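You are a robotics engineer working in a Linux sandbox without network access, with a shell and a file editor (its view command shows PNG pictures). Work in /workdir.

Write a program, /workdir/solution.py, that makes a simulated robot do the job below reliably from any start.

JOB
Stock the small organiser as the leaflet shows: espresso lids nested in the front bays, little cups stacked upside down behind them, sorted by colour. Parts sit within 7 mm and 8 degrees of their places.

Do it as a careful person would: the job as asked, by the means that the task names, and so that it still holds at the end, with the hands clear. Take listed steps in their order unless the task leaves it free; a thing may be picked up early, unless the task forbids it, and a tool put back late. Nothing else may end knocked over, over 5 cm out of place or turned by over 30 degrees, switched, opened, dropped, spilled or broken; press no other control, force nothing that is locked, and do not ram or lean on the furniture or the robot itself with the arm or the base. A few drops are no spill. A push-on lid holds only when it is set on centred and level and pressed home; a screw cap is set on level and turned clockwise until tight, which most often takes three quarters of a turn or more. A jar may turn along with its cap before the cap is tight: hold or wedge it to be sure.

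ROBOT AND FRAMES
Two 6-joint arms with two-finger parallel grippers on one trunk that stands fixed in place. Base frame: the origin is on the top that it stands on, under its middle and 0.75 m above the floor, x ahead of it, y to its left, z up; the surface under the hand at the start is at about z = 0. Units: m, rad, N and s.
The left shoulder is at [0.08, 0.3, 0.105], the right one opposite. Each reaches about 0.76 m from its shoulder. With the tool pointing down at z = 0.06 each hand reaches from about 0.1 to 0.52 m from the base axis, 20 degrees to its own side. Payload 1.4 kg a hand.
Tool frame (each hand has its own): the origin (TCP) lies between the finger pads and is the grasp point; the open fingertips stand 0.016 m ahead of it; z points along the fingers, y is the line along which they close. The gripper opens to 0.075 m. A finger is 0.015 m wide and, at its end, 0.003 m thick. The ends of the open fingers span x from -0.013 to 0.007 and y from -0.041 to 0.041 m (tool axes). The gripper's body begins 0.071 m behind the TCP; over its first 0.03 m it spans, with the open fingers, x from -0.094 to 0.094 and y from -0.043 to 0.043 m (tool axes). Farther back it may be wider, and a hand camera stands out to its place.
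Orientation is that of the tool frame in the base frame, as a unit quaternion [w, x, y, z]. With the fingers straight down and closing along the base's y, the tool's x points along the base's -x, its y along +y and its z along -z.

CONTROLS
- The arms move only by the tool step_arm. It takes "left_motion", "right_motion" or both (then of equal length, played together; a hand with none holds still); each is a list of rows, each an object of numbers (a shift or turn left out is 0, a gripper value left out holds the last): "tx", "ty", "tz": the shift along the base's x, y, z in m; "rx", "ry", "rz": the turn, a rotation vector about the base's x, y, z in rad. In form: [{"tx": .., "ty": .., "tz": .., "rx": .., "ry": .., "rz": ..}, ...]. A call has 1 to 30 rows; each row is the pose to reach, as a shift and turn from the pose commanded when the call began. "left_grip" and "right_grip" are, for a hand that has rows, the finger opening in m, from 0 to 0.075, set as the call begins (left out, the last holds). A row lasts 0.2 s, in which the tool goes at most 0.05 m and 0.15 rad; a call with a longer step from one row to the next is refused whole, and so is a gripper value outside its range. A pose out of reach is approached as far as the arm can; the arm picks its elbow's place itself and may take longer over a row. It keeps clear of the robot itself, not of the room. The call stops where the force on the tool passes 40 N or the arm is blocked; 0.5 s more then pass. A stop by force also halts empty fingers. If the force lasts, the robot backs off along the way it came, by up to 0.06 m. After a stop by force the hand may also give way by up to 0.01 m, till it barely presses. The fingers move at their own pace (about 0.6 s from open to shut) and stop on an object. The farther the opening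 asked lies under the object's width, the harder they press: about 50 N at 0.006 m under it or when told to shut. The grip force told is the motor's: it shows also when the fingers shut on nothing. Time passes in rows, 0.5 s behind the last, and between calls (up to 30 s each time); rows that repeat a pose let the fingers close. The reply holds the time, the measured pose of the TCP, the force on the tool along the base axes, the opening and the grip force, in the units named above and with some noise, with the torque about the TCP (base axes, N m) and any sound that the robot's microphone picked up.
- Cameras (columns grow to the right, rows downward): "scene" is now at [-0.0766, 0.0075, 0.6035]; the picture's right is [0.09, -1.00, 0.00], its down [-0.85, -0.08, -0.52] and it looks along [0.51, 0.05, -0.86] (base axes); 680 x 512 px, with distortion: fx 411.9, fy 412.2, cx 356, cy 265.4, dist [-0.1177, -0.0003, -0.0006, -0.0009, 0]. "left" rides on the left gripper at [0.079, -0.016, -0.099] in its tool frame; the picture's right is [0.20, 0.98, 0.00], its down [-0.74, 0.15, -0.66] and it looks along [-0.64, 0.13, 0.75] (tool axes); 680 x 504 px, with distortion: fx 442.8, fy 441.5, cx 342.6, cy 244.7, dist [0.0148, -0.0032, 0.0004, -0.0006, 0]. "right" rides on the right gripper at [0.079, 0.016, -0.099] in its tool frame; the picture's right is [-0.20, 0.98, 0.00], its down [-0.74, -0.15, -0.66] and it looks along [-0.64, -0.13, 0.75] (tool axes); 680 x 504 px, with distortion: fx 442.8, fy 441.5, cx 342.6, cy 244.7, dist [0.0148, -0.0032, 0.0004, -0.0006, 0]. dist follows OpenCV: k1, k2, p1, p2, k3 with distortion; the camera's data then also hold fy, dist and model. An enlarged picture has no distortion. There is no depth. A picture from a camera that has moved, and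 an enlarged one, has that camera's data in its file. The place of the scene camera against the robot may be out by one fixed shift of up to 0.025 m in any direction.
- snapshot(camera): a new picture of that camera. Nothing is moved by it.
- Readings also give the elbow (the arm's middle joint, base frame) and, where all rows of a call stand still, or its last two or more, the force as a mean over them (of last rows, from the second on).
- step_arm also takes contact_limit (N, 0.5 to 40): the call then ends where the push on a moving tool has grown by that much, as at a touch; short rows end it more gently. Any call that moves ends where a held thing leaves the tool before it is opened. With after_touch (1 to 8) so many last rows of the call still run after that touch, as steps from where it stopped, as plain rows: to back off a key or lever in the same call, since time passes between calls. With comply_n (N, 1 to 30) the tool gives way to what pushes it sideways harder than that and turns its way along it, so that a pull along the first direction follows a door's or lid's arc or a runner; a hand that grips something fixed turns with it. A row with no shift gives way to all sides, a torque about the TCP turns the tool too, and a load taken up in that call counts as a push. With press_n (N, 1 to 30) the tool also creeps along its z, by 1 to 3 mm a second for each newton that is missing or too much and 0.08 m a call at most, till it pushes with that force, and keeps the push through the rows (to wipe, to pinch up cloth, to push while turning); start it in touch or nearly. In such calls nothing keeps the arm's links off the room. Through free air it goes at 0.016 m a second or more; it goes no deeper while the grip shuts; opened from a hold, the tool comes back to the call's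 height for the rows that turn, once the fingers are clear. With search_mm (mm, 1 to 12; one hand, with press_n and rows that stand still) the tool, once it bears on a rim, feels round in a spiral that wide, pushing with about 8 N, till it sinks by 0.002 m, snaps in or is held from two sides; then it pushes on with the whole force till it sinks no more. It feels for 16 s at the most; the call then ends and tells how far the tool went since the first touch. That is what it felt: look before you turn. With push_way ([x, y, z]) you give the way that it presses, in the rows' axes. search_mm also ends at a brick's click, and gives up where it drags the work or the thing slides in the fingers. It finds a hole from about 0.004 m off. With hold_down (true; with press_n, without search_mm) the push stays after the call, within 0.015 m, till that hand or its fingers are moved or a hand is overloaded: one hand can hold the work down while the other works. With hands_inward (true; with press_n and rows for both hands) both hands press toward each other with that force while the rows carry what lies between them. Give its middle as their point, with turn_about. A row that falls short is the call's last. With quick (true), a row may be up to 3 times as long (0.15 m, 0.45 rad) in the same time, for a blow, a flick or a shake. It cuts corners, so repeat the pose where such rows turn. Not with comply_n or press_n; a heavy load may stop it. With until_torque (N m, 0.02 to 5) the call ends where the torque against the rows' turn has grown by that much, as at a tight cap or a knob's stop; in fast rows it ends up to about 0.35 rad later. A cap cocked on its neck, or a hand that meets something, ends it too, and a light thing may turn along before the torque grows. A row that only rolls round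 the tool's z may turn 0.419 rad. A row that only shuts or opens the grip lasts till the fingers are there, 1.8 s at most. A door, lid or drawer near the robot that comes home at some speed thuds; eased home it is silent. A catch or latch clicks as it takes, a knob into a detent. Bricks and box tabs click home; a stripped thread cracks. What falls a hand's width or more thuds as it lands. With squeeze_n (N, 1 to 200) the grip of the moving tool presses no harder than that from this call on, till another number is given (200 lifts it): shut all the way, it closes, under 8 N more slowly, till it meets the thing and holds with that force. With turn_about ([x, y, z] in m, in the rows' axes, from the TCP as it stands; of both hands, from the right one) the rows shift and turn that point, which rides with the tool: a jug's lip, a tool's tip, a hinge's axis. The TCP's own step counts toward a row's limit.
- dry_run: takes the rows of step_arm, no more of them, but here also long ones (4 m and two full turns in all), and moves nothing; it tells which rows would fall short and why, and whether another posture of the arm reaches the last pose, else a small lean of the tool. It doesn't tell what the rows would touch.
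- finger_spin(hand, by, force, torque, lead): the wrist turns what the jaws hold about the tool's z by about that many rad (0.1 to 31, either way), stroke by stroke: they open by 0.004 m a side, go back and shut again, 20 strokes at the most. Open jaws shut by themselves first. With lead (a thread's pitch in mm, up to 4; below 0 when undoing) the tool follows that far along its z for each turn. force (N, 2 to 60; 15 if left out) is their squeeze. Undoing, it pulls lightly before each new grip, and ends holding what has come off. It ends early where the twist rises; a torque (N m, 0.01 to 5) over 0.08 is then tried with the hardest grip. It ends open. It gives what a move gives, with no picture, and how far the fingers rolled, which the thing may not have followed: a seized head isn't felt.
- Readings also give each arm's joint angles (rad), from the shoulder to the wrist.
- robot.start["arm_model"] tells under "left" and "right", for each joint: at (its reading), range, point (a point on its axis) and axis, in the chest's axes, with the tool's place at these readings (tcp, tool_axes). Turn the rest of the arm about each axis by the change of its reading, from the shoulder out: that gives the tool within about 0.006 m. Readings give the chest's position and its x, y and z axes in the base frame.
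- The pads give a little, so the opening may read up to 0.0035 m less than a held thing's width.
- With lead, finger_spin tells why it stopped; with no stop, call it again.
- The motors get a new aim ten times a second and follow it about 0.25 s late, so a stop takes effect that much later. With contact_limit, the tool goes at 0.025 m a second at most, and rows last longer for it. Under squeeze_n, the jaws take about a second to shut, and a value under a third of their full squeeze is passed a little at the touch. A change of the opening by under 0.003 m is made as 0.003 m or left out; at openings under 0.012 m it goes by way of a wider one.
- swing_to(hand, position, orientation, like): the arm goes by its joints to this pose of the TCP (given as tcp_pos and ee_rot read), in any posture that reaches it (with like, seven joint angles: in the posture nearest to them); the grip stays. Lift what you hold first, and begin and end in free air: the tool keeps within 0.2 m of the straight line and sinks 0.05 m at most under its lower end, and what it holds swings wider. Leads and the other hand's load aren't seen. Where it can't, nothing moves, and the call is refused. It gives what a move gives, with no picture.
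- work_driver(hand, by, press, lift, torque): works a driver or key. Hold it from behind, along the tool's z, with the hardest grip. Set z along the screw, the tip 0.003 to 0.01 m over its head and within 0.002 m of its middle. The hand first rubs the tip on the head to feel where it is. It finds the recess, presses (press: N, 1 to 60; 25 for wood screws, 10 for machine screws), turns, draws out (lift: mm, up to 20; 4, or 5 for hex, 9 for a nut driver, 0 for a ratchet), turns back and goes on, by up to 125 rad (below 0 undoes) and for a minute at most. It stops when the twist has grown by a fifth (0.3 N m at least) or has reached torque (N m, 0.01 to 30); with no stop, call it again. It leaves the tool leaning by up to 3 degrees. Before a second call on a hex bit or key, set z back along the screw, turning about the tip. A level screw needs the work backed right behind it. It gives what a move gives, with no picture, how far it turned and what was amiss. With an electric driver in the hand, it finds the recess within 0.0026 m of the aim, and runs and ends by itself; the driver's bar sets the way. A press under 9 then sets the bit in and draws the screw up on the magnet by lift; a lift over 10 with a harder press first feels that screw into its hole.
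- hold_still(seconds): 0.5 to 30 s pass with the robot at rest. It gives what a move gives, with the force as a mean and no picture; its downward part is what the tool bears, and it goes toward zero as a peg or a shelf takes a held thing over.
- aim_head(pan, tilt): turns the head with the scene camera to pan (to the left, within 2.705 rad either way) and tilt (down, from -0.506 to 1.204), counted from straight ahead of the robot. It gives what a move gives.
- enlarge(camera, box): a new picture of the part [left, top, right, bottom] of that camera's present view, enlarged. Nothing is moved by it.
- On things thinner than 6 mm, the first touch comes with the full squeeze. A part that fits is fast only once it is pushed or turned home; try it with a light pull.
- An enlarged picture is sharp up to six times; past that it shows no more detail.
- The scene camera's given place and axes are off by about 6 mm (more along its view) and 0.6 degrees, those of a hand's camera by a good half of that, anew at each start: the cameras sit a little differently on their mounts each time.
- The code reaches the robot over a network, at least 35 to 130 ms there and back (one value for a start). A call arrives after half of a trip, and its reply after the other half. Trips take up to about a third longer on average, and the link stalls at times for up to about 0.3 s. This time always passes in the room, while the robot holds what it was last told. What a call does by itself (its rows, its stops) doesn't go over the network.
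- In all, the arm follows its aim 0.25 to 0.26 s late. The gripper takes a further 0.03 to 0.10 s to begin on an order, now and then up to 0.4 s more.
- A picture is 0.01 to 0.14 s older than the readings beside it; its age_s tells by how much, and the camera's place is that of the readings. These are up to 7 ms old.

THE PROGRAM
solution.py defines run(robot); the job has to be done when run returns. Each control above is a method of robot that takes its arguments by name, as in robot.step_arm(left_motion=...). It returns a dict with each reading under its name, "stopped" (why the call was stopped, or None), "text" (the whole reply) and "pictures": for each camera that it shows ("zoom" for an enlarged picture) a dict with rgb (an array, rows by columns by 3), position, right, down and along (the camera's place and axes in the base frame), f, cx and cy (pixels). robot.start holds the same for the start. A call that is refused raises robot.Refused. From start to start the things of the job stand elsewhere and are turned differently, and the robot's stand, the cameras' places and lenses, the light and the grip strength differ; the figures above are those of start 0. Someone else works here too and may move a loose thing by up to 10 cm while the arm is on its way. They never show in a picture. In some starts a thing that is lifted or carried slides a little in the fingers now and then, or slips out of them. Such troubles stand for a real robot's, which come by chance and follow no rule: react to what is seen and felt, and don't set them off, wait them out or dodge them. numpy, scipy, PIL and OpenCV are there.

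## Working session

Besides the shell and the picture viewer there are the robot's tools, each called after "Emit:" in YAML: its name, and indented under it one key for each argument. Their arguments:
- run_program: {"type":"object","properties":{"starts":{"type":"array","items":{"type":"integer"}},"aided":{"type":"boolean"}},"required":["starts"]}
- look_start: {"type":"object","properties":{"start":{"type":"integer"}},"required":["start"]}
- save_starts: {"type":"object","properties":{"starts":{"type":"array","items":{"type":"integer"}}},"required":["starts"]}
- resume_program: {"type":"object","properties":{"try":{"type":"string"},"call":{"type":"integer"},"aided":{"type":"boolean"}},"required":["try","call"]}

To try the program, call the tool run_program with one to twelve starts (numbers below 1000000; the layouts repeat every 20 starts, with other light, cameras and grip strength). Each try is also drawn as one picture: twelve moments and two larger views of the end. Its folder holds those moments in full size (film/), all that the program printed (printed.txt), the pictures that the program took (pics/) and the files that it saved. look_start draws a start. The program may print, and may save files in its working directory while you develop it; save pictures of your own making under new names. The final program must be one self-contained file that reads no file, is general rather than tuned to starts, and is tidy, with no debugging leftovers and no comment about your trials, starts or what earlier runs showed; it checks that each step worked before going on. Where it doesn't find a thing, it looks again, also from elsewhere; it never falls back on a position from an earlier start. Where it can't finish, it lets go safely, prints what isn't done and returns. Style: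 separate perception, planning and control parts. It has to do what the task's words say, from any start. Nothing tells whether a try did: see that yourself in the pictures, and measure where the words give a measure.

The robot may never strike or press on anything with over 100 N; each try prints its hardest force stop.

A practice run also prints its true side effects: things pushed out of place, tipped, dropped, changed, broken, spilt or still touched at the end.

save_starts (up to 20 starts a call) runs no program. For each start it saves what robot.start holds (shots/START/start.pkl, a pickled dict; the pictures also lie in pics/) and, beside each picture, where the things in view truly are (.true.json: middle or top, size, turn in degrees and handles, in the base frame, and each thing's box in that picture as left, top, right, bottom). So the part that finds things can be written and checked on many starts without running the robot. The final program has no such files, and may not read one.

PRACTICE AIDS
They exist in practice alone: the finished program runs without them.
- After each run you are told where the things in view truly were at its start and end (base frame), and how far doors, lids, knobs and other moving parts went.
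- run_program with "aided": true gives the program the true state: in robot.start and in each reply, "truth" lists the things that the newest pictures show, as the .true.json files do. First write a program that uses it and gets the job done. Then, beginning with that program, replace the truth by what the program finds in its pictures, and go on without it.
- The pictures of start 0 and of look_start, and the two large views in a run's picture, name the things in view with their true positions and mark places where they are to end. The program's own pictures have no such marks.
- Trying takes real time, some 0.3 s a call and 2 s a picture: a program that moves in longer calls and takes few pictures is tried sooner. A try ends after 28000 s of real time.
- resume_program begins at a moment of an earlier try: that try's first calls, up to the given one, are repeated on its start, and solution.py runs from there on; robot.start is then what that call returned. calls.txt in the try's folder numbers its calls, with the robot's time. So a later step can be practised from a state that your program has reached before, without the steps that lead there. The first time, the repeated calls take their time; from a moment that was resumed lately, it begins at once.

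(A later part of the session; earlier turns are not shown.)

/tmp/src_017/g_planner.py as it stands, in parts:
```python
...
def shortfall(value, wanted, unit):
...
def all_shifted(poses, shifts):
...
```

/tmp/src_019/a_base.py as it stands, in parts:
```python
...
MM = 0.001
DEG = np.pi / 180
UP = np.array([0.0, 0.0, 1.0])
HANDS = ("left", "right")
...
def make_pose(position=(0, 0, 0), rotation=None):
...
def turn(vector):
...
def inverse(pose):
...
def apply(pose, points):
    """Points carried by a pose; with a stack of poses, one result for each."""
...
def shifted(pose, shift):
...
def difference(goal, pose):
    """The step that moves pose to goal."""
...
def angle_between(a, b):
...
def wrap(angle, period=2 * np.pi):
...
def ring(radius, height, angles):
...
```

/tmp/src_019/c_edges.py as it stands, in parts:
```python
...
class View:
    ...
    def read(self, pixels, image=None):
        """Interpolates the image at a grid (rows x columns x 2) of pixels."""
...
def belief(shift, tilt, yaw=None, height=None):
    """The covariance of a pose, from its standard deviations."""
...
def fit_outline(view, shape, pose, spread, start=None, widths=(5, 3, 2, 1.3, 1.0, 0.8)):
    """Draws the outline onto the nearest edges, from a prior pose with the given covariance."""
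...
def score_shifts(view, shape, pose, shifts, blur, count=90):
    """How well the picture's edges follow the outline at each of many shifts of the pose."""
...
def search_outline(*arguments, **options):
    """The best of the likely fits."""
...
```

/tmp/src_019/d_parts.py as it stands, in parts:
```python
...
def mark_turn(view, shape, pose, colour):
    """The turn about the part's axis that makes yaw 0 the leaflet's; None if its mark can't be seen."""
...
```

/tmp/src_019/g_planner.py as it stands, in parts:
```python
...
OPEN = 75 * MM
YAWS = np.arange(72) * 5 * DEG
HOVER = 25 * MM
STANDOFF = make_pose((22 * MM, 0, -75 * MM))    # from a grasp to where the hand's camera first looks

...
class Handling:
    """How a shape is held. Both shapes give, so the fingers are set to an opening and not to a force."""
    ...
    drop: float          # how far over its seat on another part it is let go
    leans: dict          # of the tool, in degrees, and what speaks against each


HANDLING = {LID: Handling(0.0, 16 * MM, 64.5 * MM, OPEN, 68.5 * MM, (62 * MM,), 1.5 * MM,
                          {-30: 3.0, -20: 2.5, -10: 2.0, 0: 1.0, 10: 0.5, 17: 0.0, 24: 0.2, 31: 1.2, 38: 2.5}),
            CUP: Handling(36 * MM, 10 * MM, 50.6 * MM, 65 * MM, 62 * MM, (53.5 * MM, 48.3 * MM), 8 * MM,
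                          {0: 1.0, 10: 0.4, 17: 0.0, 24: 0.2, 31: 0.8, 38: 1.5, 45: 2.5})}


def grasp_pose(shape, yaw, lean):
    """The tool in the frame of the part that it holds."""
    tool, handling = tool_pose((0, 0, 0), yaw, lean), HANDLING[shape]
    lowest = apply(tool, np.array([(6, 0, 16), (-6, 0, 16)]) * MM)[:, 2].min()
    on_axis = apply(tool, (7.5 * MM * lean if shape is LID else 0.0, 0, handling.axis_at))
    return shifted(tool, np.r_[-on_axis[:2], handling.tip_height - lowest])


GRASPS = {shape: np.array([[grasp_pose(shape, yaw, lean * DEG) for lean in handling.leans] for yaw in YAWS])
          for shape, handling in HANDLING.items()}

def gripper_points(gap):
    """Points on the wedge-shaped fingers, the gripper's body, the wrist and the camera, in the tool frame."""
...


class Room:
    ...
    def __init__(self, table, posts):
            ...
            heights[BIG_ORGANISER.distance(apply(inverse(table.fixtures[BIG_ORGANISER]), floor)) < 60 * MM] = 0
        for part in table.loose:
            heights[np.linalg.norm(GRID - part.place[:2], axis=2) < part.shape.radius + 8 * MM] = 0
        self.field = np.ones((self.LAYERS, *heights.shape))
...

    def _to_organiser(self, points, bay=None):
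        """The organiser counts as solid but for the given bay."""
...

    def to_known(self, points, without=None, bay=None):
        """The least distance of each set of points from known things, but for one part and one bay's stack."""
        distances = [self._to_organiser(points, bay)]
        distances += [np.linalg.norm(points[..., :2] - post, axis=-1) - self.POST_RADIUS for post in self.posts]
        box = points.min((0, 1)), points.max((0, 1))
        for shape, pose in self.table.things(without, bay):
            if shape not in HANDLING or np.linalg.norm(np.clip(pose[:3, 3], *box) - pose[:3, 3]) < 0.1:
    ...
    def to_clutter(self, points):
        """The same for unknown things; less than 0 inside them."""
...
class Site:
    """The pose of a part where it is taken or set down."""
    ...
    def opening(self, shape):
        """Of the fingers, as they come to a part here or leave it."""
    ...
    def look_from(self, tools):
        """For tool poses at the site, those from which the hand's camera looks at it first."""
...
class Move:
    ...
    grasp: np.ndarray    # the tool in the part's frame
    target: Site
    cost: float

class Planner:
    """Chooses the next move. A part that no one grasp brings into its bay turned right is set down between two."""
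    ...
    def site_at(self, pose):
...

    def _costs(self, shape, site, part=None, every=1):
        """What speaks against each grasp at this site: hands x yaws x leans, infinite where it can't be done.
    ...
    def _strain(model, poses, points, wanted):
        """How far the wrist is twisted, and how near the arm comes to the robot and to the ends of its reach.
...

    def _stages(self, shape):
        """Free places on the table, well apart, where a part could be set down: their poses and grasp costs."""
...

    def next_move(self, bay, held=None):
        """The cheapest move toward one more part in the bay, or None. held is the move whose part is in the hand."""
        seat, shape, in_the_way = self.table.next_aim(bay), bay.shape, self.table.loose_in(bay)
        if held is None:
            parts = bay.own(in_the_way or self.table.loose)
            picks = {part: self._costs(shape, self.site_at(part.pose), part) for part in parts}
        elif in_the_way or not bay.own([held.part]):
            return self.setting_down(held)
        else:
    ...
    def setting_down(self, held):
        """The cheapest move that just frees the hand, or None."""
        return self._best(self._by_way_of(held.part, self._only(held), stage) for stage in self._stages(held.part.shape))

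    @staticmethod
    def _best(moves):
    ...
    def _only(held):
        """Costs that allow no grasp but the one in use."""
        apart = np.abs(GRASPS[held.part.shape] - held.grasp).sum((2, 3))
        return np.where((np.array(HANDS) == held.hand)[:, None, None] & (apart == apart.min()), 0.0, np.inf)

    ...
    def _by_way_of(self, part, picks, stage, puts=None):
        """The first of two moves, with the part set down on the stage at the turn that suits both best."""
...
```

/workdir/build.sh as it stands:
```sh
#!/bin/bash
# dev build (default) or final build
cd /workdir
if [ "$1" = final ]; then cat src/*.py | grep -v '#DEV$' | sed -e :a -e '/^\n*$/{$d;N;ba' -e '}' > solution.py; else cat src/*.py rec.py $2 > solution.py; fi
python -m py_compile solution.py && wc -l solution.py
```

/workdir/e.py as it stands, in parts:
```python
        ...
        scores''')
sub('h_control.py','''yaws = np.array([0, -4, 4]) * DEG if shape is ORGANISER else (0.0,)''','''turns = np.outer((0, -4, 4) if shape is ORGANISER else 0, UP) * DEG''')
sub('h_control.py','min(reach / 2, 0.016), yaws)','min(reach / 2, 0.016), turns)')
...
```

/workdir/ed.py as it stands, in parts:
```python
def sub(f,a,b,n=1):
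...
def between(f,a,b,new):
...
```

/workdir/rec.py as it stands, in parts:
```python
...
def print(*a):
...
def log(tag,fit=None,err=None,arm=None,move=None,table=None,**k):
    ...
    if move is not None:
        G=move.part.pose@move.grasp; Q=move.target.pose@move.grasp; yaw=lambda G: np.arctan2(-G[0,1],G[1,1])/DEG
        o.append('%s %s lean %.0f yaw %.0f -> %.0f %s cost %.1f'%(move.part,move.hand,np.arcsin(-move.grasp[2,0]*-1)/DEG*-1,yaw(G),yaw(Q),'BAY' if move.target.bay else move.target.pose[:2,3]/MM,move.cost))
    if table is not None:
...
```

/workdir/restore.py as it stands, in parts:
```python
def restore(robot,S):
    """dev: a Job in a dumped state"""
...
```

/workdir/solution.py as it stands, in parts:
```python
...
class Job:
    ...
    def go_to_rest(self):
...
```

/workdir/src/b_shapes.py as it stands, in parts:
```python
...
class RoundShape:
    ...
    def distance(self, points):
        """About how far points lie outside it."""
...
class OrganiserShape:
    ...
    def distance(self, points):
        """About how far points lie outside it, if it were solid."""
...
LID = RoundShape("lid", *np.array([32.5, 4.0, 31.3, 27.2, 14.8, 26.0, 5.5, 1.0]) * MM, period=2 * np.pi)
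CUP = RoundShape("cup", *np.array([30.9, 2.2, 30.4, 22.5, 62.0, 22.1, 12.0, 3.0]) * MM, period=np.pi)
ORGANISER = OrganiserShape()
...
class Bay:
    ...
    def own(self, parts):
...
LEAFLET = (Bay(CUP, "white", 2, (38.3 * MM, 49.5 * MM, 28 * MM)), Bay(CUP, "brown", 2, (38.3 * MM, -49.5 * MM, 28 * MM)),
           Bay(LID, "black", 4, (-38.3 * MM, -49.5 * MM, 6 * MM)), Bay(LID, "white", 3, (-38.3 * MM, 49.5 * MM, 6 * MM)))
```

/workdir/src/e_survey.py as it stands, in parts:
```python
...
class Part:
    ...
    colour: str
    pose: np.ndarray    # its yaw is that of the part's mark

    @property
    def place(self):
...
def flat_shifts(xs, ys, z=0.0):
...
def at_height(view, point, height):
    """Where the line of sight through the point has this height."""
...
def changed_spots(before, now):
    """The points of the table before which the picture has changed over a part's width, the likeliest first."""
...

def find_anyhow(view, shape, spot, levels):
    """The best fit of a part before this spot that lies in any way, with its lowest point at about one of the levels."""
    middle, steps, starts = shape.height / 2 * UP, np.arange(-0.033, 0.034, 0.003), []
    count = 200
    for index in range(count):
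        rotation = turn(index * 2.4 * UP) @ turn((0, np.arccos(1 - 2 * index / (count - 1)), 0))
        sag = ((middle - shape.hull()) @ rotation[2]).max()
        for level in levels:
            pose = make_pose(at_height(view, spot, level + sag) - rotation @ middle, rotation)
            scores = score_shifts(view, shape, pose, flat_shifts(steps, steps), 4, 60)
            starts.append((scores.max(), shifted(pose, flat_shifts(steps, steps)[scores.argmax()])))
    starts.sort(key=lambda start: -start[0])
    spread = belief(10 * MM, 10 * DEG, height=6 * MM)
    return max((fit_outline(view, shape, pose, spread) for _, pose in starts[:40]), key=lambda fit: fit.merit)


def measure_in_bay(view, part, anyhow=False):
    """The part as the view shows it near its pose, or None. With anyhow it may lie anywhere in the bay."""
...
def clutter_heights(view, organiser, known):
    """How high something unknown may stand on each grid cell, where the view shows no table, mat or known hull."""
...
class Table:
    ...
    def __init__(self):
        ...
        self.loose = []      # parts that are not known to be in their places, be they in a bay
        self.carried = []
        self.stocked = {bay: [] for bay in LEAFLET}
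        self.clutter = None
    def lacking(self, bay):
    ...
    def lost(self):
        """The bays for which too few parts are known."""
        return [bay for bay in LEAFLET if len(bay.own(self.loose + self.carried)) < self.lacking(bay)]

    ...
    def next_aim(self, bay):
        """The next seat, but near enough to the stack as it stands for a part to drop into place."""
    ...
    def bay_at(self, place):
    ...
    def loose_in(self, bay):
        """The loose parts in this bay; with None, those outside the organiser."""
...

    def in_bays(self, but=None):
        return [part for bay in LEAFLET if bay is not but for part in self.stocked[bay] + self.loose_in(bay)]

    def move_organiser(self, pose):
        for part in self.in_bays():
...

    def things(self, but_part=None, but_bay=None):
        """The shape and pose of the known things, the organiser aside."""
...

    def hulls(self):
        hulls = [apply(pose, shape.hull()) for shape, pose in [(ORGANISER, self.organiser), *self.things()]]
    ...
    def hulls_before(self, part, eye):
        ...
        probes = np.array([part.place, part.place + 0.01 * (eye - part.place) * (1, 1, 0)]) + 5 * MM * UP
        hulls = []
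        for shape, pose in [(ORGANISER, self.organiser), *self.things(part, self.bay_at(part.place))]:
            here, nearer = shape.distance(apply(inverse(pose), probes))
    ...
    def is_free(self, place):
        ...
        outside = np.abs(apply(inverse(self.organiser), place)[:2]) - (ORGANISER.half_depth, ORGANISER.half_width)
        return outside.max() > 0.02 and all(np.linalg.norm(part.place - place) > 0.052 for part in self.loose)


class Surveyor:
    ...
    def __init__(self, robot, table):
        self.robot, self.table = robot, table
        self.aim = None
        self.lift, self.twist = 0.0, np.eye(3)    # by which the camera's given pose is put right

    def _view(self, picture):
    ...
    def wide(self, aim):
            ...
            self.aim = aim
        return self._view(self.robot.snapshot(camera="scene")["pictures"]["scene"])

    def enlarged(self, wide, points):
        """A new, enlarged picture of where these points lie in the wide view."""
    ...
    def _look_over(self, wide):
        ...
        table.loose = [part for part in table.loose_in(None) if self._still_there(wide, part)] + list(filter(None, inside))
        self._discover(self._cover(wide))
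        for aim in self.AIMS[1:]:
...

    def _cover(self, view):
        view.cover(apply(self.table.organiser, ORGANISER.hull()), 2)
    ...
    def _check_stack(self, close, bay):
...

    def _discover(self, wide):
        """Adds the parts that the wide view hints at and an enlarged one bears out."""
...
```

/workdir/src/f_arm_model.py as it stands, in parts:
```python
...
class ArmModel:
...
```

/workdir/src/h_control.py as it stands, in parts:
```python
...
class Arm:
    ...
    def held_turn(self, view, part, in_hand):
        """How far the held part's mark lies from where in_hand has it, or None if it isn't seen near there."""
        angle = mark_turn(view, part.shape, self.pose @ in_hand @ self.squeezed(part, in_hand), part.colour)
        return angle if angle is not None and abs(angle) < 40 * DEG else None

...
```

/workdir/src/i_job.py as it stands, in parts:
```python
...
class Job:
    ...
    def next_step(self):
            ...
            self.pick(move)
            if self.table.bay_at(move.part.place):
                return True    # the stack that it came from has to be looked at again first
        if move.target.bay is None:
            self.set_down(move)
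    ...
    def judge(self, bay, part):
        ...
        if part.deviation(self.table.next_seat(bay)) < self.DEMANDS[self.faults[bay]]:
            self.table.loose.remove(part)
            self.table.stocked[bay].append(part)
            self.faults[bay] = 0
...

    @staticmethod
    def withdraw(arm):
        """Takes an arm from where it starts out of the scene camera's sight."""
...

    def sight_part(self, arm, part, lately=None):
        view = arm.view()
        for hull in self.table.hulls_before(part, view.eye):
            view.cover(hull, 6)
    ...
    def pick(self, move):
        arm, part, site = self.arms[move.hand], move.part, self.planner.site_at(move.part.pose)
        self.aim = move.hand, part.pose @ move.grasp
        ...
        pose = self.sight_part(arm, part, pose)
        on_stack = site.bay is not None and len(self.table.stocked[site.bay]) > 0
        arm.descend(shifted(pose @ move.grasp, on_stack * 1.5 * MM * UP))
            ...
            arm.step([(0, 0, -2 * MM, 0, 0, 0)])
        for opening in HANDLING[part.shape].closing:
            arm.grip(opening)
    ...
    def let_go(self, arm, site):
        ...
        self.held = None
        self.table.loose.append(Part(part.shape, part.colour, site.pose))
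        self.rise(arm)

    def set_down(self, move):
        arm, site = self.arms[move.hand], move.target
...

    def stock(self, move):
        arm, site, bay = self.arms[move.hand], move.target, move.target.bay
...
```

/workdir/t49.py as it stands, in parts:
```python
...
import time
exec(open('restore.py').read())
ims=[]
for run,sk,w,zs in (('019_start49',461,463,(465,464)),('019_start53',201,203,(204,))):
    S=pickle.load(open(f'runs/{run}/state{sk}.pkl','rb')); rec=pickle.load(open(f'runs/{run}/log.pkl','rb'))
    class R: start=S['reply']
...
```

View /workdir/v/a.png

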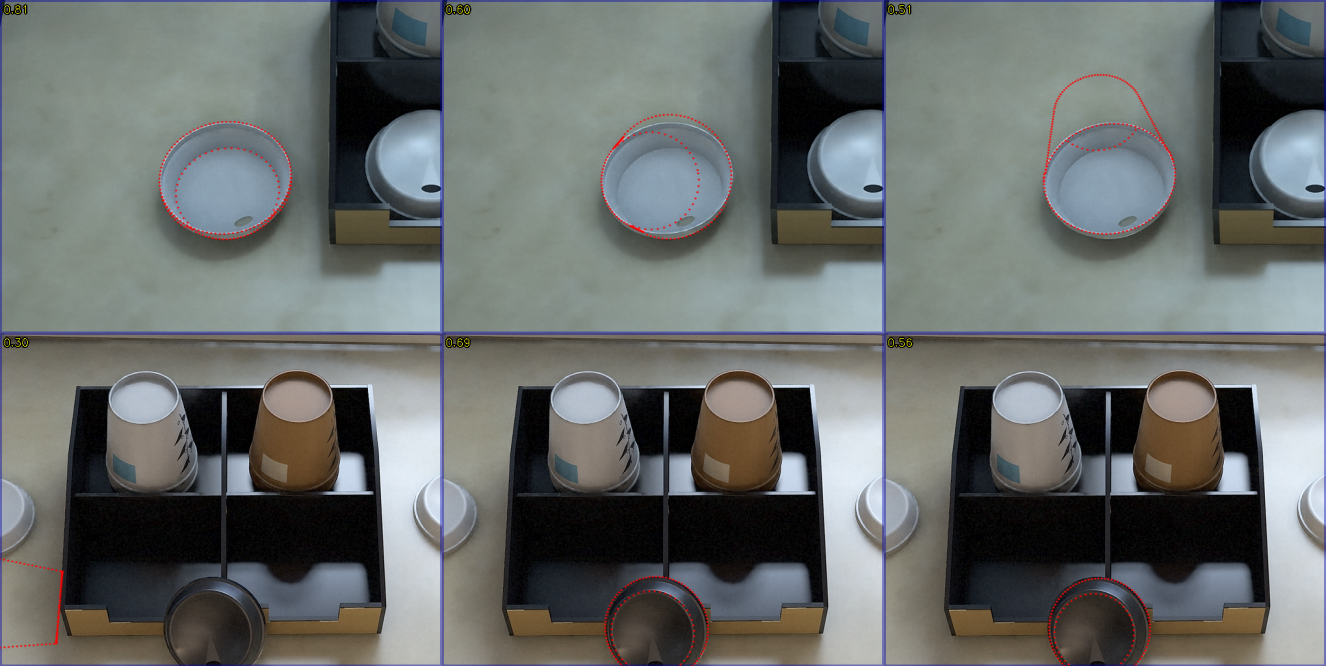

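```bash
cd /workdir; export OMP_NUM_THREADS=1; cat > e1.py <<'E'
from ed import *
# ---------------- survey
f='e_survey.py'
sub(f,'''    pose: np.ndarray    # its yaw is that of the part's mark

''','''    pose: np.ndarray        # its yaw is that of the part's mark, unless it has fallen
    fallen: bool = False    # it lies in some other way than standing on the table or on a stack

''')
between(f,'def find_anyhow(','def measure_in_bay(','''def find_anyhow(view, shape, spot, levels):
    """The best fit of a part that lies in any way before this spot, with its lowest point near one of the levels."""
    middle, steps, starts = shape.height / 2 * UP, np.arange(-0.033, 0.034, 0.003), []
    shifts = flat_shifts(steps, steps)
    for index, tilt in enumerate(np.arccos(np.linspace(1, -1, 200))):
        rotation = turn(index * 137.5 * DEG * UP) @ turn((0, tilt, 0))
        for height in np.add(levels, ((middle - shape.hull()) @ rotation[2]).max()):
            pose = make_pose(at_height(view, spot, height) - rotation @ middle, rotation)
            scores = score_shifts(view, shape, pose, shifts, 4, 60)
            starts.append((scores.max(), shifted(pose, shifts[scores.argmax()])))
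    starts.sort(key=lambda start: -start[0])
    spread = belief(10 * MM, 10 * DEG, height=15 * MM)
    return max((fit_outline(view, shape, pose, spread) for _, pose in starts[:50]), key=lambda fit: fit.merit)


''')
sub(f,'''        self.carried = []
''','''        self.fallen = []
        self.carried = []
''')
sub(f,'bay.own(self.loose + self.carried)','bay.own(self.loose + self.fallen + self.carried)')
between(f,'    def in_bays(','    def move_organiser','''    def in_bays(self, bays=LEAFLET):
        return [part for bay in bays if bay is not None for part in self.stocked[bay] + self.loose_in(bay)]

    def parts(self):
        return self.loose_in(None) + self.in_bays() + self.fallen

''')
between(f,'    def things(','    def hulls(self)','''    def things(self, without=()):
        """The shape and pose of the known things, the organiser and some parts aside."""
        fixtures = [(shape, pose) for shape, pose in self.fixtures.items() if pose is not None]
        return fixtures + [(part.shape, part.pose) for part in self.parts() if part not in without]

''')
sub(f,'''        hulls = []
        for shape, pose in [(ORGANISER, self.organiser), *self.things(part, self.bay_at(part.place))]:''','''        hulls, others = [], self.things([part, *self.in_bays([self.bay_at(part.place)])])
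        for shape, pose in [(ORGANISER, self.organiser), *others]:''')
sub(f,'''        return outside.max() > 0.02 and all(np.linalg.norm(part.place - place) > 0.052 for part in self.loose)
''','''        apart = [np.linalg.norm(part.place - place) for part in self.loose + self.fallen]
        return outside.max() > 0.02 and min(apart, default=1.0) > 0.052

    def knows(self, shape, pose):
        """Whether a known part lies about like this."""
        return any(part.shape is shape and np.linalg.norm((part.place - pose[:3, 3]) * (1, 1, 0.5)) < 12 * MM
                   and angle_between(part.pose[:3, 2], pose[:3, 2]) < 25 * DEG for part in self.parts())
''')
sub(f,'''        self.aim = None
        self.lift''','''        self.aim = None
        self.before = None    # the last picture of the table in which no part was amiss
        self.lift''')
between(f,'''        self._discover(self._cover(wide))''','    def _cover(','''        table.fallen = []
        if table.lost() and self.before is not None:
            for spot in changed_spots(self.before, wide)[:6]:
                self._look_for_fallen(wide, spot)
        self._discover(self._cover(wide))
        for aim in self.AIMS[1:]:
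            if table.lost():
                self._discover(self._cover(self.wide(aim)))
        for bay in LEAFLET:
            if not table.loose_in(bay) and not table.fallen:
                self._check_stack(close, bay)
        if not table.lost() and not table.fallen:
            self.before = wide
        table.clutter = clutter_heights(wide, table.organiser, table.hulls())

''')
sub(f,'''    def _discover(self, wide):''','''    def _look_for_fallen(self, wide, spot):
        """Adds the lost part that lies before this spot of the table, unless it just stands there."""
        table = self.table
        if not table.lost():
            return
        close = self.enlarged(wide, at_height(wide, spot, 0.02) + ring(0.075, 0, np.arange(8) * np.pi / 4))
        levels = [0.0] + [z for z in (0.04, 0.08) if ORGANISER.distance(
            apply(inverse(table.organiser), at_height(wide, spot, z + 0.01))) < 0.04]
        shape, fit = max(((shape, find_anyhow(close, shape, spot, levels)) for shape in (LID, CUP)),
                         key=lambda item: item[1].merit)
        pose, hull = fit.pose, apply(fit.pose, shape.hull())
        lowest = hull[hull[:, 2].argmin()]
        on_table = lowest[2] < 12 * MM and table.bay_at(lowest) is None
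        log('fallen', fit=fit, shape=shape.name, spot=spot.round(3), at=apply(pose, shape.height / 2 * UP).round(3), tilt=round(np.arccos(pose[2, 2]) / DEG), low=round(lowest[2] / MM))  #DEV
        if on_table:
            pose = shifted(pose, at_height(close, lowest, 0) - lowest)
        kinds = [bay for bay in table.lost() if bay.shape is shape]
        stands = on_table and angle_between(pose[:3, 2], UP) < 7 * DEG
        if kinds and fit.merit > 0.5 and lowest[2] > -20 * MM and not stands and not table.knows(shape, pose):
            table.fallen.append(Part(shape, kinds[0].colour, pose, fallen=True))

    def _discover(self, wide):''')
# ---------------- planner
f='g_planner.py'
sub(f,'''    leans: dict          # of the tool, in degrees, and what speaks against each
''','''    leans: dict          # of the tool, in degrees, and what speaks against each
    waist: float         # the height on its axis at which a fallen one is pinched
''')
between(f,'HANDLING = {LID','def grasp_pose','''HANDLING = {LID: Handling(0.0, 16 * MM, 64.5 * MM, OPEN, 68.5 * MM, (62 * MM,), 1.5 * MM,
                          {-30: 3.0, -20: 2.5, -10: 2.0, 0: 1.0, 10: 0.5, 17: 0.0, 24: 0.2, 31: 1.2, 38: 2.5}, 2 * MM),
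            CUP: Handling(36 * MM, 10 * MM, 50.6 * MM, 65 * MM, 62 * MM, (53.5 * MM, 48.3 * MM), 8 * MM,
                          {0: 1.0, 10: 0.4, 17: 0.0, 24: 0.2, 31: 0.8, 38: 1.5, 45: 2.5}, 43 * MM)}


def waist_of(shape, pose):
    return apply(pose, HANDLING[shape].waist * UP)


''')
sub(f,'''def gripper_points(gap):''','''def rolling(shape, in_hand, pose, grasp):
    """Tool poses that bear down on a part's rim and roll the part over it, till it stands at pose in this grasp.

    The part turns between the fingers. While it is high, the tool leans farther so as to leave it less to turn.
    """
    tool, waist = pose @ grasp, waist_of(shape, in_hand)
    axis = (tool @ in_hand)[:3, 2]
    hinge = np.cross(UP, axis) / (np.linalg.norm(axis[:2]) + 1e-9)
    edge = pose[:3, 3] + shape.radius * np.cross(hinge, UP)
    poses = []
    for tilt in np.linspace(angle_between(UP, axis) / (1 + EXTRA_LEAN), 0, 12):
        rotation = turn(-EXTRA_LEAN * tilt * hinge) @ tool[:3, :3]
        place = edge + turn(tilt * hinge) @ (waist_of(shape, pose) - edge) - rotation @ waist - 4 * MM * UP
        poses.append(make_pose(place, rotation))
    tips = apply(np.array(poses), FINGERTIP)[..., 2].min(1)
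    return all_shifted(np.array(poses), np.outer(np.maximum(3 * MM - tips, 0), UP))


def gripper_points(gap):''')
sub(f,'''STANDOFF = ''','''FINGERTIP = np.array([(6, 0, 16), (-6, 0, 16)]) * MM
EXTRA_LEAN = 0.12    # of the tool, as a share of the tilt of the part that it rolls upright
STANDOFF = ''')
sub(f,'apply(tool, np.array([(6, 0, 16), (-6, 0, 16)]) * MM)[:, 2].min()','apply(tool, FINGERTIP)[:, 2].min()')
sub(f,'''        for part in table.loose:
            heights[''','''        for part in table.loose + table.fallen:
            heights[''')
between(f,'    def to_known(','        distances += [np.linalg.norm(points','''    def to_known(self, points, without=(), bay=None):
        """The least distance of each set of points from known things, but for some parts and the hollow of a bay."""
        distances = [self._to_organiser(points, bay)]
''')
sub(f,'self.table.things(without, bay)','self.table.things(without)')
between(f,'    def _costs(self','    @staticmethod\n    def _strain','''    def site_of(self, part):
        return self.site_at(make_pose(waist_of(part.shape, part.pose) - 8 * MM * UP) if part.fallen else part.pose)

    def _costs(self, shape, site, part=None, every=1):
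        """What speaks against each grasp at this site: hands x yaws x leans, infinite where it can't be done.

        Where only every so many yaws are worked out, those between count as their worse neighbour.
        """
        tools = site.pose @ GRASPS[shape][::every].reshape(-1, 4, 4)
        costs = np.zeros(len(tools))
        if site.bay is not None:
            # Leaning far over, or facing the robot, the hand's camera would see too little of the organiser.
            costs += shortfall(-tools[:, 2, 2], np.cos(25 * DEG), 0.03)
            costs[tools[:, :3, 1] @ self.table.organiser[:3, 1] < -0.2] = np.inf
        costs = self._with_access(costs, shape, site, tools, [part, *self.table.in_bays([site.bay])], [site.bay])
        costs = costs.reshape(len(HANDS), len(YAWS) // every, -1) + list(HANDLING[shape].leans.values())
        costs = np.repeat(costs, every, axis=1)
        return np.maximum(costs, np.roll(costs, 1 - every, axis=1))

    def _with_access(self, costs, shape, site, tools, without, bays):
        """For each hand, the costs plus those of getting to these tool poses. Each finger may enter one of the bays."""
        looks, points = site.look_from(tools), gripper_points(site.opening(shape))
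        low, high = apply(tools, points), apply(looks, points)
        room = np.min([np.max([self.room.to_known(low[:, side * points[:, 1] >= 0], without, bay) for bay in bays], 0)
                       for side in (-1, 1)], 0)
        costs = costs + shortfall(room, 12 * MM, 6 * MM if site.bay else 4 * MM) + shortfall(room, 3 * MM, 1.5 * MM)
        costs += shortfall(self.room.to_known(high, without, site.bay), 15 * MM, 6 * MM)
        costs += sum(shortfall(self.room.to_clutter(p), 18 * MM, 8 * MM) for p in (low, high))
        costs[room < -2 * MM] = np.inf
        poses = np.array([tools, looks, all_shifted(tools, site.clear * UP)])
        costs = np.array([costs + self._strain(self.models[hand], poses, points, np.isfinite(costs)) for hand in HANDS])
        for hand, failed in self.failures:
            shift = np.linalg.norm(tools[:, :3, 3] - failed[:3, 3], axis=1)
            angle = np.linalg.norm(tools[:, :3, :3] - failed[:3, :3], axis=(1, 2)) / np.sqrt(2)
            costs[HANDS.index(hand)] += 4 * np.exp(-(shift / 0.03) ** 2 - (angle / (20 * DEG)) ** 2)
        return costs

''')
between(f,'    def _stages(','    def next_move(','''    def _stages(self, shape, roomy=False):
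        """Free places on the table, well apart, where a part could be set down: their poses and grasp costs."""
        places = flat_shifts(np.arange(0.13, 0.36, 0.02), np.arange(-0.3, 0.31, 0.02))
        points = places[:, None] + np.vstack([ring(r, 10 * MM, np.arange(12) * np.pi / 6) for r in (0, 33 * MM)])
        room = np.minimum(self.room.to_known(points), self.room.to_clutter(points))
        spots = []
        for index in np.argsort(-np.minimum(room, 50 * MM) + 0.05 * np.abs(places[:, 1])):
            if room[index] > 15 * MM and all(np.linalg.norm(places[index] - places[spot]) > 0.065 for spot in spots):
                spots.append(index)
        cramped = roomy * shortfall(room, 45 * MM, 10 * MM)
        return [(make_pose(places[spot]), self._costs(shape, Site(make_pose(places[spot])), every=3) + cramped[spot])
                for spot in spots[:7]]

''')
sub(f,'''        seat, shape, in_the_way = self.table.next_aim(bay), bay.shape, self.table.loose_in(bay)
        if held is None:
''','''        seat, shape, in_the_way = self.table.next_aim(bay), bay.shape, self.table.loose_in(bay)
        if held is None:
            tidying = self._best(self._taking_up(part) for part in self.table.fallen)
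            if tidying is not None:
                return tidying
''')
sub(f,'self._costs(shape, self.site_at(part.pose), part)','self._costs(shape, self.site_of(part), part)')
sub(f,'elif in_the_way or not bay.own([held.part]):','elif in_the_way or held.part.fallen or not bay.own([held.part]):')
sub(f,'''        return self._best(self._by_way_of(held.part, self._only(held), stage) for stage in self._stages(held.part.shape))
''','''        stages = self._stages(held.part.shape, roomy=held.part.fallen)
        return self._best(self._by_way_of(held.part, self._only(held), stage) for stage in stages)

    def _taking_up(self, part):
        """The cheapest grasp from any side of a fallen part after which it can be rolled upright on a stage."""
        shape, site, handling = part.shape, self.site_of(part), HANDLING[part.shape]
        yaws, leans = (grid.ravel() for grid in np.meshgrid(YAWS[::2], wrap(YAWS)))
        pinch = make_pose((0, 0, -10 * MM))
        tools = part.pose @ np.array([tool_pose(handling.waist * UP, *angles) @ pinch for angles in zip(yaws, leans)])
        # What the part lies on is no higher than its lowest point.
        points = gripper_points(site.opening(shape))
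        heights = apply(tools, points)[..., 2] - 0.05 * (FINGERTIP[0, 2] - points[:, 2])
        lifts = np.maximum(apply(part.pose, shape.hull())[:, 2].min() - heights.min(1), 0)
        usable = (lifts < 7 * MM) & (np.abs(tools[:, 2, 1]) < 0.45) & (tools[:, 2, 2] < -0.55)
        tools, leans, lifts = all_shifted(tools, np.outer(lifts, UP))[usable], leans[usable], lifts[usable]
        to_roll = np.abs(wrap(leans[:, None] - np.array(list(handling.leans)) * DEG))
        uphill = to_roll.min(1) / (1 + EXTRA_LEAN) - np.arctan2(shape.radius, handling.waist)
        costs = (to_roll.min(1) / (60 * DEG)) ** 2 + shortfall(0, uphill, 10 * DEG)
        costs += (lifts / (4 * MM)) ** 2 + (tools[:, 2, 1] / 0.2) ** 2 + tools[:, 2, 0] ** 2
        costs = self._with_access(np.where(uphill < 35 * DEG, costs, np.inf), shape, site, tools, [part], LEAFLET)
        onward = [there.min(1)[:, to_roll.argmin(1)] for _, there in self._stages(shape, roomy=True)]
        costs += np.min(onward, axis=0, initial=np.inf)
        hand, index = np.unravel_index(np.argmin(costs), costs.shape)
        return Move(HANDS[hand], part, inverse(part.pose) @ tools[index], None, costs.min())
''')
sub(f,'''        apart = np.abs(GRASPS[held.part.shape] - held.grasp).sum((2, 3))
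''','''        apart = ((GRASPS[held.part.shape] - held.grasp)[..., :3, :3] ** 2 * (1, 10, 1)).sum((2, 3))
''')
sub(f,'''        """Costs that allow no grasp but the one in use."""''','''        """Costs that allow no grasp but the one that is most like that in use, above all in its line of closing."""''')
sub(f,'''    target: Site
''','''    target: Site         # None where that is settled once the part is in the hand
''')
# ---------------- control
f='h_control.py'
sub(f,'''        angle = mark_turn(view, part.shape, self.pose @ in_hand @ self.squeezed(part, in_hand), part.colour)
''','''        if part.fallen:
            return None
        angle = mark_turn(view, part.shape, self.pose @ in_hand @ self.squeezed(part, in_hand), part.colour)
''')
f='i_job.py'
sub(f,'''            if self.table.bay_at(move.part.place):
                return True    # the stack that it came from has to be looked at again first
        if move.target.bay is None:''','''            if move.part.fallen or self.table.bay_at(move.part.place):
                return True    # what it lay on has to be looked at first
        if move.target.bay is None:''')
sub(f,'''    def sight_part(self, arm, part, lately=None):
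        view = arm.view()
''','''    def sight_fallen(self, arm, part, lately=None):
        reach, slants = (25 * MM, ring(10 * DEG, 0, np.arange(4) * np.pi / 2)) if lately is None else (5 * MM, ())
        fit = search_outline(arm.view(), part.shape, part.pose if lately is None else lately,
                             belief(reach / 2, 5 * DEG), reach, reach / 2, [np.zeros(3), *slants], tries=10)
        log('sight', fit=fit, err=difference(fit.pose, part.pose if lately is None else lately))  #DEV
        if fit.support > 0.4 and fit.seen > 0.2:
            return shifted(part.pose, waist_of(part.shape, fit.pose) - waist_of(part.shape, part.pose))
        if lately is None:
            raise Trouble(f"the {part} is not there")
        return lately

    def sight_part(self, arm, part, lately=None):
        if part.fallen:
            return self.sight_fallen(arm, part, lately)
        view = arm.view()
''')
sub(f,'self.planner.site_at(move.part.pose)','self.planner.site_of(move.part)')
between(f,'        on_stack = site.bay','        for opening in HANDLING','''        on_stack = not part.fallen and site.bay is not None and len(self.table.stocked[site.bay]) > 0
        arm.descend(shifted(pose @ move.grasp, on_stack * 1.5 * MM * UP))
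        if part.shape is LID and not on_stack and not part.fallen:
            arm.step([(0, 0, -2 * MM, 0, 0, 0)])
''')
sub(f,'''        self.table.loose.remove(part)
        self.held, self.in_hand''','''        (self.table.fallen if part.fallen else self.table.loose).remove(part)
        self.held, self.in_hand''')
sub(f,'''        self.table.loose.append(Part(part.shape, part.colour, site.pose))
''','''        if not part.fallen:    # one that had fallen is found anew, with its colour and its mark
            self.table.loose.append(Part(part.shape, part.colour, site.pose))
''')
between(f,'    def set_down(','    def stock(','''    def way_down(self, move):
        """The tool poses that take the held part from its first touch of the table to where it is let go."""
        if move.part.fallen:
            return rolling(move.part.shape, self.in_hand, move.target.pose, move.grasp)
        return [shifted(self.tool_for(move.target.pose), 1.5 * MM * UP)]

    def set_down(self, move):
        arm, site = self.arms[move.hand], move.target
        self.aim = move.hand, site.pose @ move.grasp
        self.travel(arm, shifted(self.way_down(move)[0], site.hover * UP))
        self.check_hold(arm)
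        self.way_out = arm.pose[2, 3]
        touch, *onward = self.way_down(move)
        arm.descend(touch)
        if onward:
            arm.follow(onward, pace=0.004)
        self.let_go(arm, site)

''')
E
python e1.py; grep -n "in_bays(\|things(\|to_known(" src/*.py; python - <<'E'
s=open('/workdir/rec.py').read()
s=s.replace("G=move.part.pose@move.grasp; Q=move.target.pose@move.grasp;","G=move.part.pose@move.grasp; Q=(move.target or move.part).pose@move.grasp;")
s=s.replace("np.arcsin(-move.grasp[2,0]*-1)/DEG*-1,yaw(G),yaw(Q),'BAY' if move.target.bay else move.target.pose[:2,3]/MM,move.cost))","np.arctan2(-move.grasp[2,0],-move.grasp[2,2])/DEG,yaw(G),yaw(Q),'UP world lean %.0f side %.0f'%(np.arctan2(-G[2,0],-G[2,2])/DEG,np.arcsin(G[2,1])/DEG) if move.target is None else 'BAY' if move.target.bay else move.target.pose[:2,3]/MM,move.cost))")
open('/workdir/rec.py','w').write(s)
E
cat > t50.py <<'E'
from dev import *
import time
exec(open('restore.py').read())
for run,sk,w,z in (('019_start49',461,463,465),('019_start53',201,203,204)):
    S=pickle.load(open(f'runs/{run}/state{sk}.pkl','rb')); rec=pickle.load(open(f'runs/{run}/log.pkl','rb'))
    class R: start=S['reply']
    job=restore(R(),S); s=job.surveyor; wide=s._view(rec[w][2]['pictures']['scene']); t=job.table
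    s.enlarged=lambda *a: s._view(rec[z][2]['pictures']['zoom'])
    for spot in changed_spots(s.before,wide): s._look_for_fallen(wide,spot)
    print([str(p) for p in t.fallen]); t.clutter=clutter_heights(wide,t.organiser,t.hulls())
    P=Planner(t,{h:a.model for h,a in job.arms.items()},[]); t0=time.time(); bay=next(b for b in LEAFLET if t.lacking(b)); m=P.next_move(bay)
    d=lambda G:'yaw %.0f lean %.0f side %.0f at %s'%(np.arctan2(-G[0,1],G[1,1])/DEG,np.arctan2(-G[2,0],-G[2,2])/DEG,np.arcsin(G[2,1])/DEG,(G[:3,3]/MM).round())
    print(m.hand,m.cost,d(m.part.pose@m.grasp),'| grasp',d(m.grasp),time.time()-t0)
    t.fallen=[]; m2=P.next_move(bay,m); print(m2.cost,d(m2.target.pose@m2.grasp))
    W=rolling(LID,inverse(m.grasp),m2.target.pose,m2.grasp); mod=job.arms[m.hand].model
    for p,ok in zip(W,mod.solve(W)[2]): print('  ',d(p),ok,'low %.0f'%(apply(p,gripper_points(0.064))[:,2].min()/MM))
    print('  tilt at start',np.arccos((W[0]@inverse(m.grasp))[2,2])/DEG,apply(W[0]@inverse(m.grasp),LID.hull())[:,2].min()/MM)
E
python t50.py
```

```text
src/e_survey.py:68:def round_things(view):
src/e_survey.py:189:    def in_bays(self, bays=LEAFLET):
src/e_survey.py:193:        return self.loose_in(None) + self.in_bays() + self.fallen
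src/e_survey.py:196:        for part in self.in_bays():
src/e_survey.py:200:    def things(self, without=()):
src/e_survey.py:206:        hulls = [apply(pose, shape.hull()) for shape, pose in [(ORGANISER, self.organiser), *self.things()]]
src/e_survey.py:213:        hulls, others = [], self.things([part, *self.in_bays([self.bay_at(part.place)])])
src/e_survey.py:296:        for part in self.table.in_bays():
src/e_survey.py:380:        hints = [(shape, fit.pose) for shape, fit in round_things(wide)] if self.table.lost() else []
src/g_planner.py:110:    def to_known(self, points, without=(), bay=None):
src/g_planner.py:115:        for shape, pose in self.table.things(without):
src/g_planner.py:172:        others = [part.place[2] + part.shape.height for part in self.table.in_bays() if part.shape is bay.shape]
src/g_planner.py:191:        costs = self._with_access(costs, shape, site, tools, [part, *self.table.in_bays([site.bay])], [site.bay])
src/g_planner.py:200:        room = np.min([np.max([self.room.to_known(low[:, side * points[:, 1] >= 0], without, bay) for bay in bays], 0)
src/g_planner.py:203:        costs += shortfall(self.room.to_known(high, without, site.bay), 15 * MM, 6 * MM)
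src/g_planner.py:235:        room = np.minimum(self.room.to_known(points), self.room.to_clutter(points))
src/g_planner.py:330:                cost = shortfall(self.room.to_known(swept), 20 * MM, 8 * MM).sum() + crowding
src/i_job.py:166:        for part in self.table.in_bays():
['white lid at (0.294, 0.064)']
left 7.0033922806315125 yaw -53 lean 50 side 1 at [289.  71.  20.] | grasp yaw 140 lean -130 side 0 at [-6.  5. -4.] 6.319923162460327
6.361519239875719 yaw 45 lean -30 side 0 at [173.  83.  17.]
   yaw 45 lean -41 side 0 at [151.  61.  36.] True low 10
   yaw 45 lean -40 side 0 at [154.  64.  36.] True low 12
   yaw 45 lean -39 side 0 at [157.  67.  35.] True low 13
   yaw 45 lean -38 side 0 at [160.  70.  34.] True low 13
   yaw 45 lean -37 side 0 at [163.  73.  32.] True low 13
   yaw 45 lean -36 side 0 at [165.  75.  30.] True low 13
   yaw 45 lean -35 side 0 at [168.  78.  27.] True low 10
   yaw 45 lean -34 side 0 at [170.  80.  23.] True low 7
   yaw 45 lean -33 side 0 at [171.  81.  20.] True low 3
   yaw 45 lean -32 side 0 at [172.  82.  20.] True low 3
   yaw 45 lean -31 side 0 at [173.  83.  20.] True low 3
   yaw 45 lean -30 side 0 at [174.  84.  20.] True low 3
  tilt at start 89.28571429659387 -3.8763373284225744
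['black lid at (0.253, 0.026)']
left 9.347459602776947 yaw -38 lean 22 side 21 at [247.  26.  32.] | grasp yaw 140 lean -15 side -0 at [-2.  2. 12.] 5.996302366256714
5.082267673292117 yaw -45 lean -10 side 0 at [131.  79.  17.]
   yaw -45 lean -11 side -0 at [131.  79.  20.] True low 3
   yaw -45 lean -10 side -0 at [131.  79.  20.] True low 3
   yaw -45 lean -10 side -0 at [131.  79.  20.] True low 3
   yaw -45 lean -10 side -0 at [131.  79.  20.] True low 3
   yaw -45 lean -10 side -0 at [131.  79.  20.] True low 3
   yaw -45 lean -10 side -0 at [131.  79.  20.] True low 3
   yaw -45 lean -10 side -0 at [131.  79.  20.] True low 3
   yaw -45 lean -10 side -0 at [131.  79.  20.] True low 3
   yaw -45 lean -10 side -0 at [131.  79.  20.] True low 3
   yaw -45 lean -10 side -0 at [131.  79.  20.] True low 3
   yaw -45 lean -10 side -0 at [131.  79.  20.] True low 3
   yaw -45 lean -10 side 0 at [131.  79.  20.] True low 3
  tilt at start 4.46428572043293 5.481907032883177
```

```bash
cd /workdir; cat > mkresume.py <<'E'
# mkresume.py state.pkl [rest] [extra.py] -> dev build that goes on from a dumped state
import sys,pickle,zlib,base64,os,numpy as np,cv2
S=pickle.load(open(sys.argv[1],'rb')); S.pop('reply'); st=S['start']=dict(S['start']); st.pop('truth',None)
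st['pictures']={h:dict(p,rgb=np.zeros((16,16,3),np.uint8)) for h,p in st['pictures'].items()}
S['wide']=dict(S['wide'],rgb=cv2.imencode('.jpg',np.asarray(S['wide']['rgb']),[cv2.IMWRITE_JPEG_QUALITY,97])[1].tobytes())
if 'rest' in sys.argv: S['away']=None
extra=''.join(open(a).read() for a in sys.argv[2:] if a.endswith('.py'))
open('/tmp/x_resume.py','w').write(open('restore.py').read()+'''
def _run(robot):
    import zlib,base64
    S=_pk.loads(zlib.decompress(base64.b64decode(%r)))
    S['wide']['rgb']=cv2.imdecode(np.frombuffer(S['wide']['rgb'],np.uint8),1)
    job=restore(robot,S); job.withdraw=lambda arm:None; job.go_to_rest(); job.run()
'''%base64.b64encode(zlib.compress(pickle.dumps(S))).decode()+extra)
os.system('./build.sh dev /tmp/x_resume.py')
E
python mkresume.py runs/019_start49/state461.pkl rest; ls -la solution.py
```

```text
2103 solution.py
-rw-r--r-- 1 agent agent 294226 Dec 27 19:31 solution.py
```

Emit:
resume_program:
  try: "019_start49"
  call: 462
  aided: true

```text
start 49: the program ran to its end; ended at 1531 s after 299 calls; force stops 0; side effects: none; picture: runs/022_start49/film.png
truly, at the start (base frame, m): small organiser middle [0.332, -0.075, 0.033], turned -90.0 degrees; little paper cup middle [0.45, -0.239, 0.031], turned -112.0 degrees; little paper cup middle [0.437, 0.183, 0.031], turned -45.0 degrees; little paper cup middle [0.455, 0.085, 0.031], turned -70.0 degrees; little paper cup middle [0.483, -0.346, 0.031], turned 3.0 degrees; espresso lid middle [0.227, -0.276, 0.008], turned -51.0 degrees; espresso lid middle [0.349, -0.323, 0.008], turned 9.0 degrees; espresso lid middle [0.339, 0.183, 0.008], turned 116.0 degrees; espresso lid middle [0.232, 0.085, 0.008], turned -155.0 degrees; espresso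 lid middle [0.345, 0.089, 0.008], turned -130.0 degrees; espresso lid middle [0.232, 0.185, 0.008], turned -44.0 degrees; espresso lid middle [0.349, -0.238, 0.008], turned 36.0 degrees; cup lid middle [0.346, 0.287, 0.041], turned 120.0 degrees; cup lid middle [0.346, 0.287, 0.035], turned 30.0 degrees; cup lid middle [0.346, 0.287, 0.029], turned -60.0 degrees; paper cup middle [0.526, 0.287, 0.157], turned 157.0 degrees
truly, at the end (base frame, m): small organiser middle [0.332, -0.075, 0.033], turned -90.0 degrees; little paper cup middle [0.368, -0.028, 0.059], turned -89.0 degrees; little paper cup middle [0.368, -0.028, 0.071], turned 91.0 degrees; little paper cup middle [0.367, -0.125, 0.071], turned -89.0 degrees; little paper cup middle [0.367, -0.125, 0.059], turned 91.0 degrees; espresso lid middle [0.292, -0.123, 0.019], turned -90.0 degrees; espresso lid middle [0.291, -0.123, 0.029], turned -89.0 degrees; espresso lid middle [0.291, -0.123, 0.024], turned -90.0 degrees; espresso lid middle [0.157, -0.116, 0.008], turned 132.0 degrees; espresso lid middle [0.294, -0.024, 0.014], turned -90.0 degrees; espresso lid middle [0.294, -0.025, 0.019], turned -90.0 degrees; sponge middle [0.035, -0.57, 0.016]; cup lid middle [0.265, -0.425, 0.009], turned 10.0 degrees; teaspoon middle [0.155, -0.6, 0.007], turned -82.0 degrees; cup lid middle [0.265, -0.55, 0.009], turned -60.0 degrees; mug middle [0.235, -0.695, 0.048], turned -110.0 degrees
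Trying again, because the left arm stopped: stopped in row 1 (left hand): the held thing left the tool; the commanded pose is now the measured one.
Drawing back again, because the white lid is not in the hand.
Trying again, because the white lid is not in the hand.
Trying again, because none of the white lids can be found or reached.
Trying again, because none of the white lids can be found or reached.
Trying again, because none of the white lids can be found or reached.
Trying again, because none of the white lids can be found or reached.
Trying again, because none of the white lids can be found or reached.
Trying again, because none of the white lids can be found or reached.
Trying again, because none of the white lids can be found or reached.
Not done: 1 of the white lids not in place.
```

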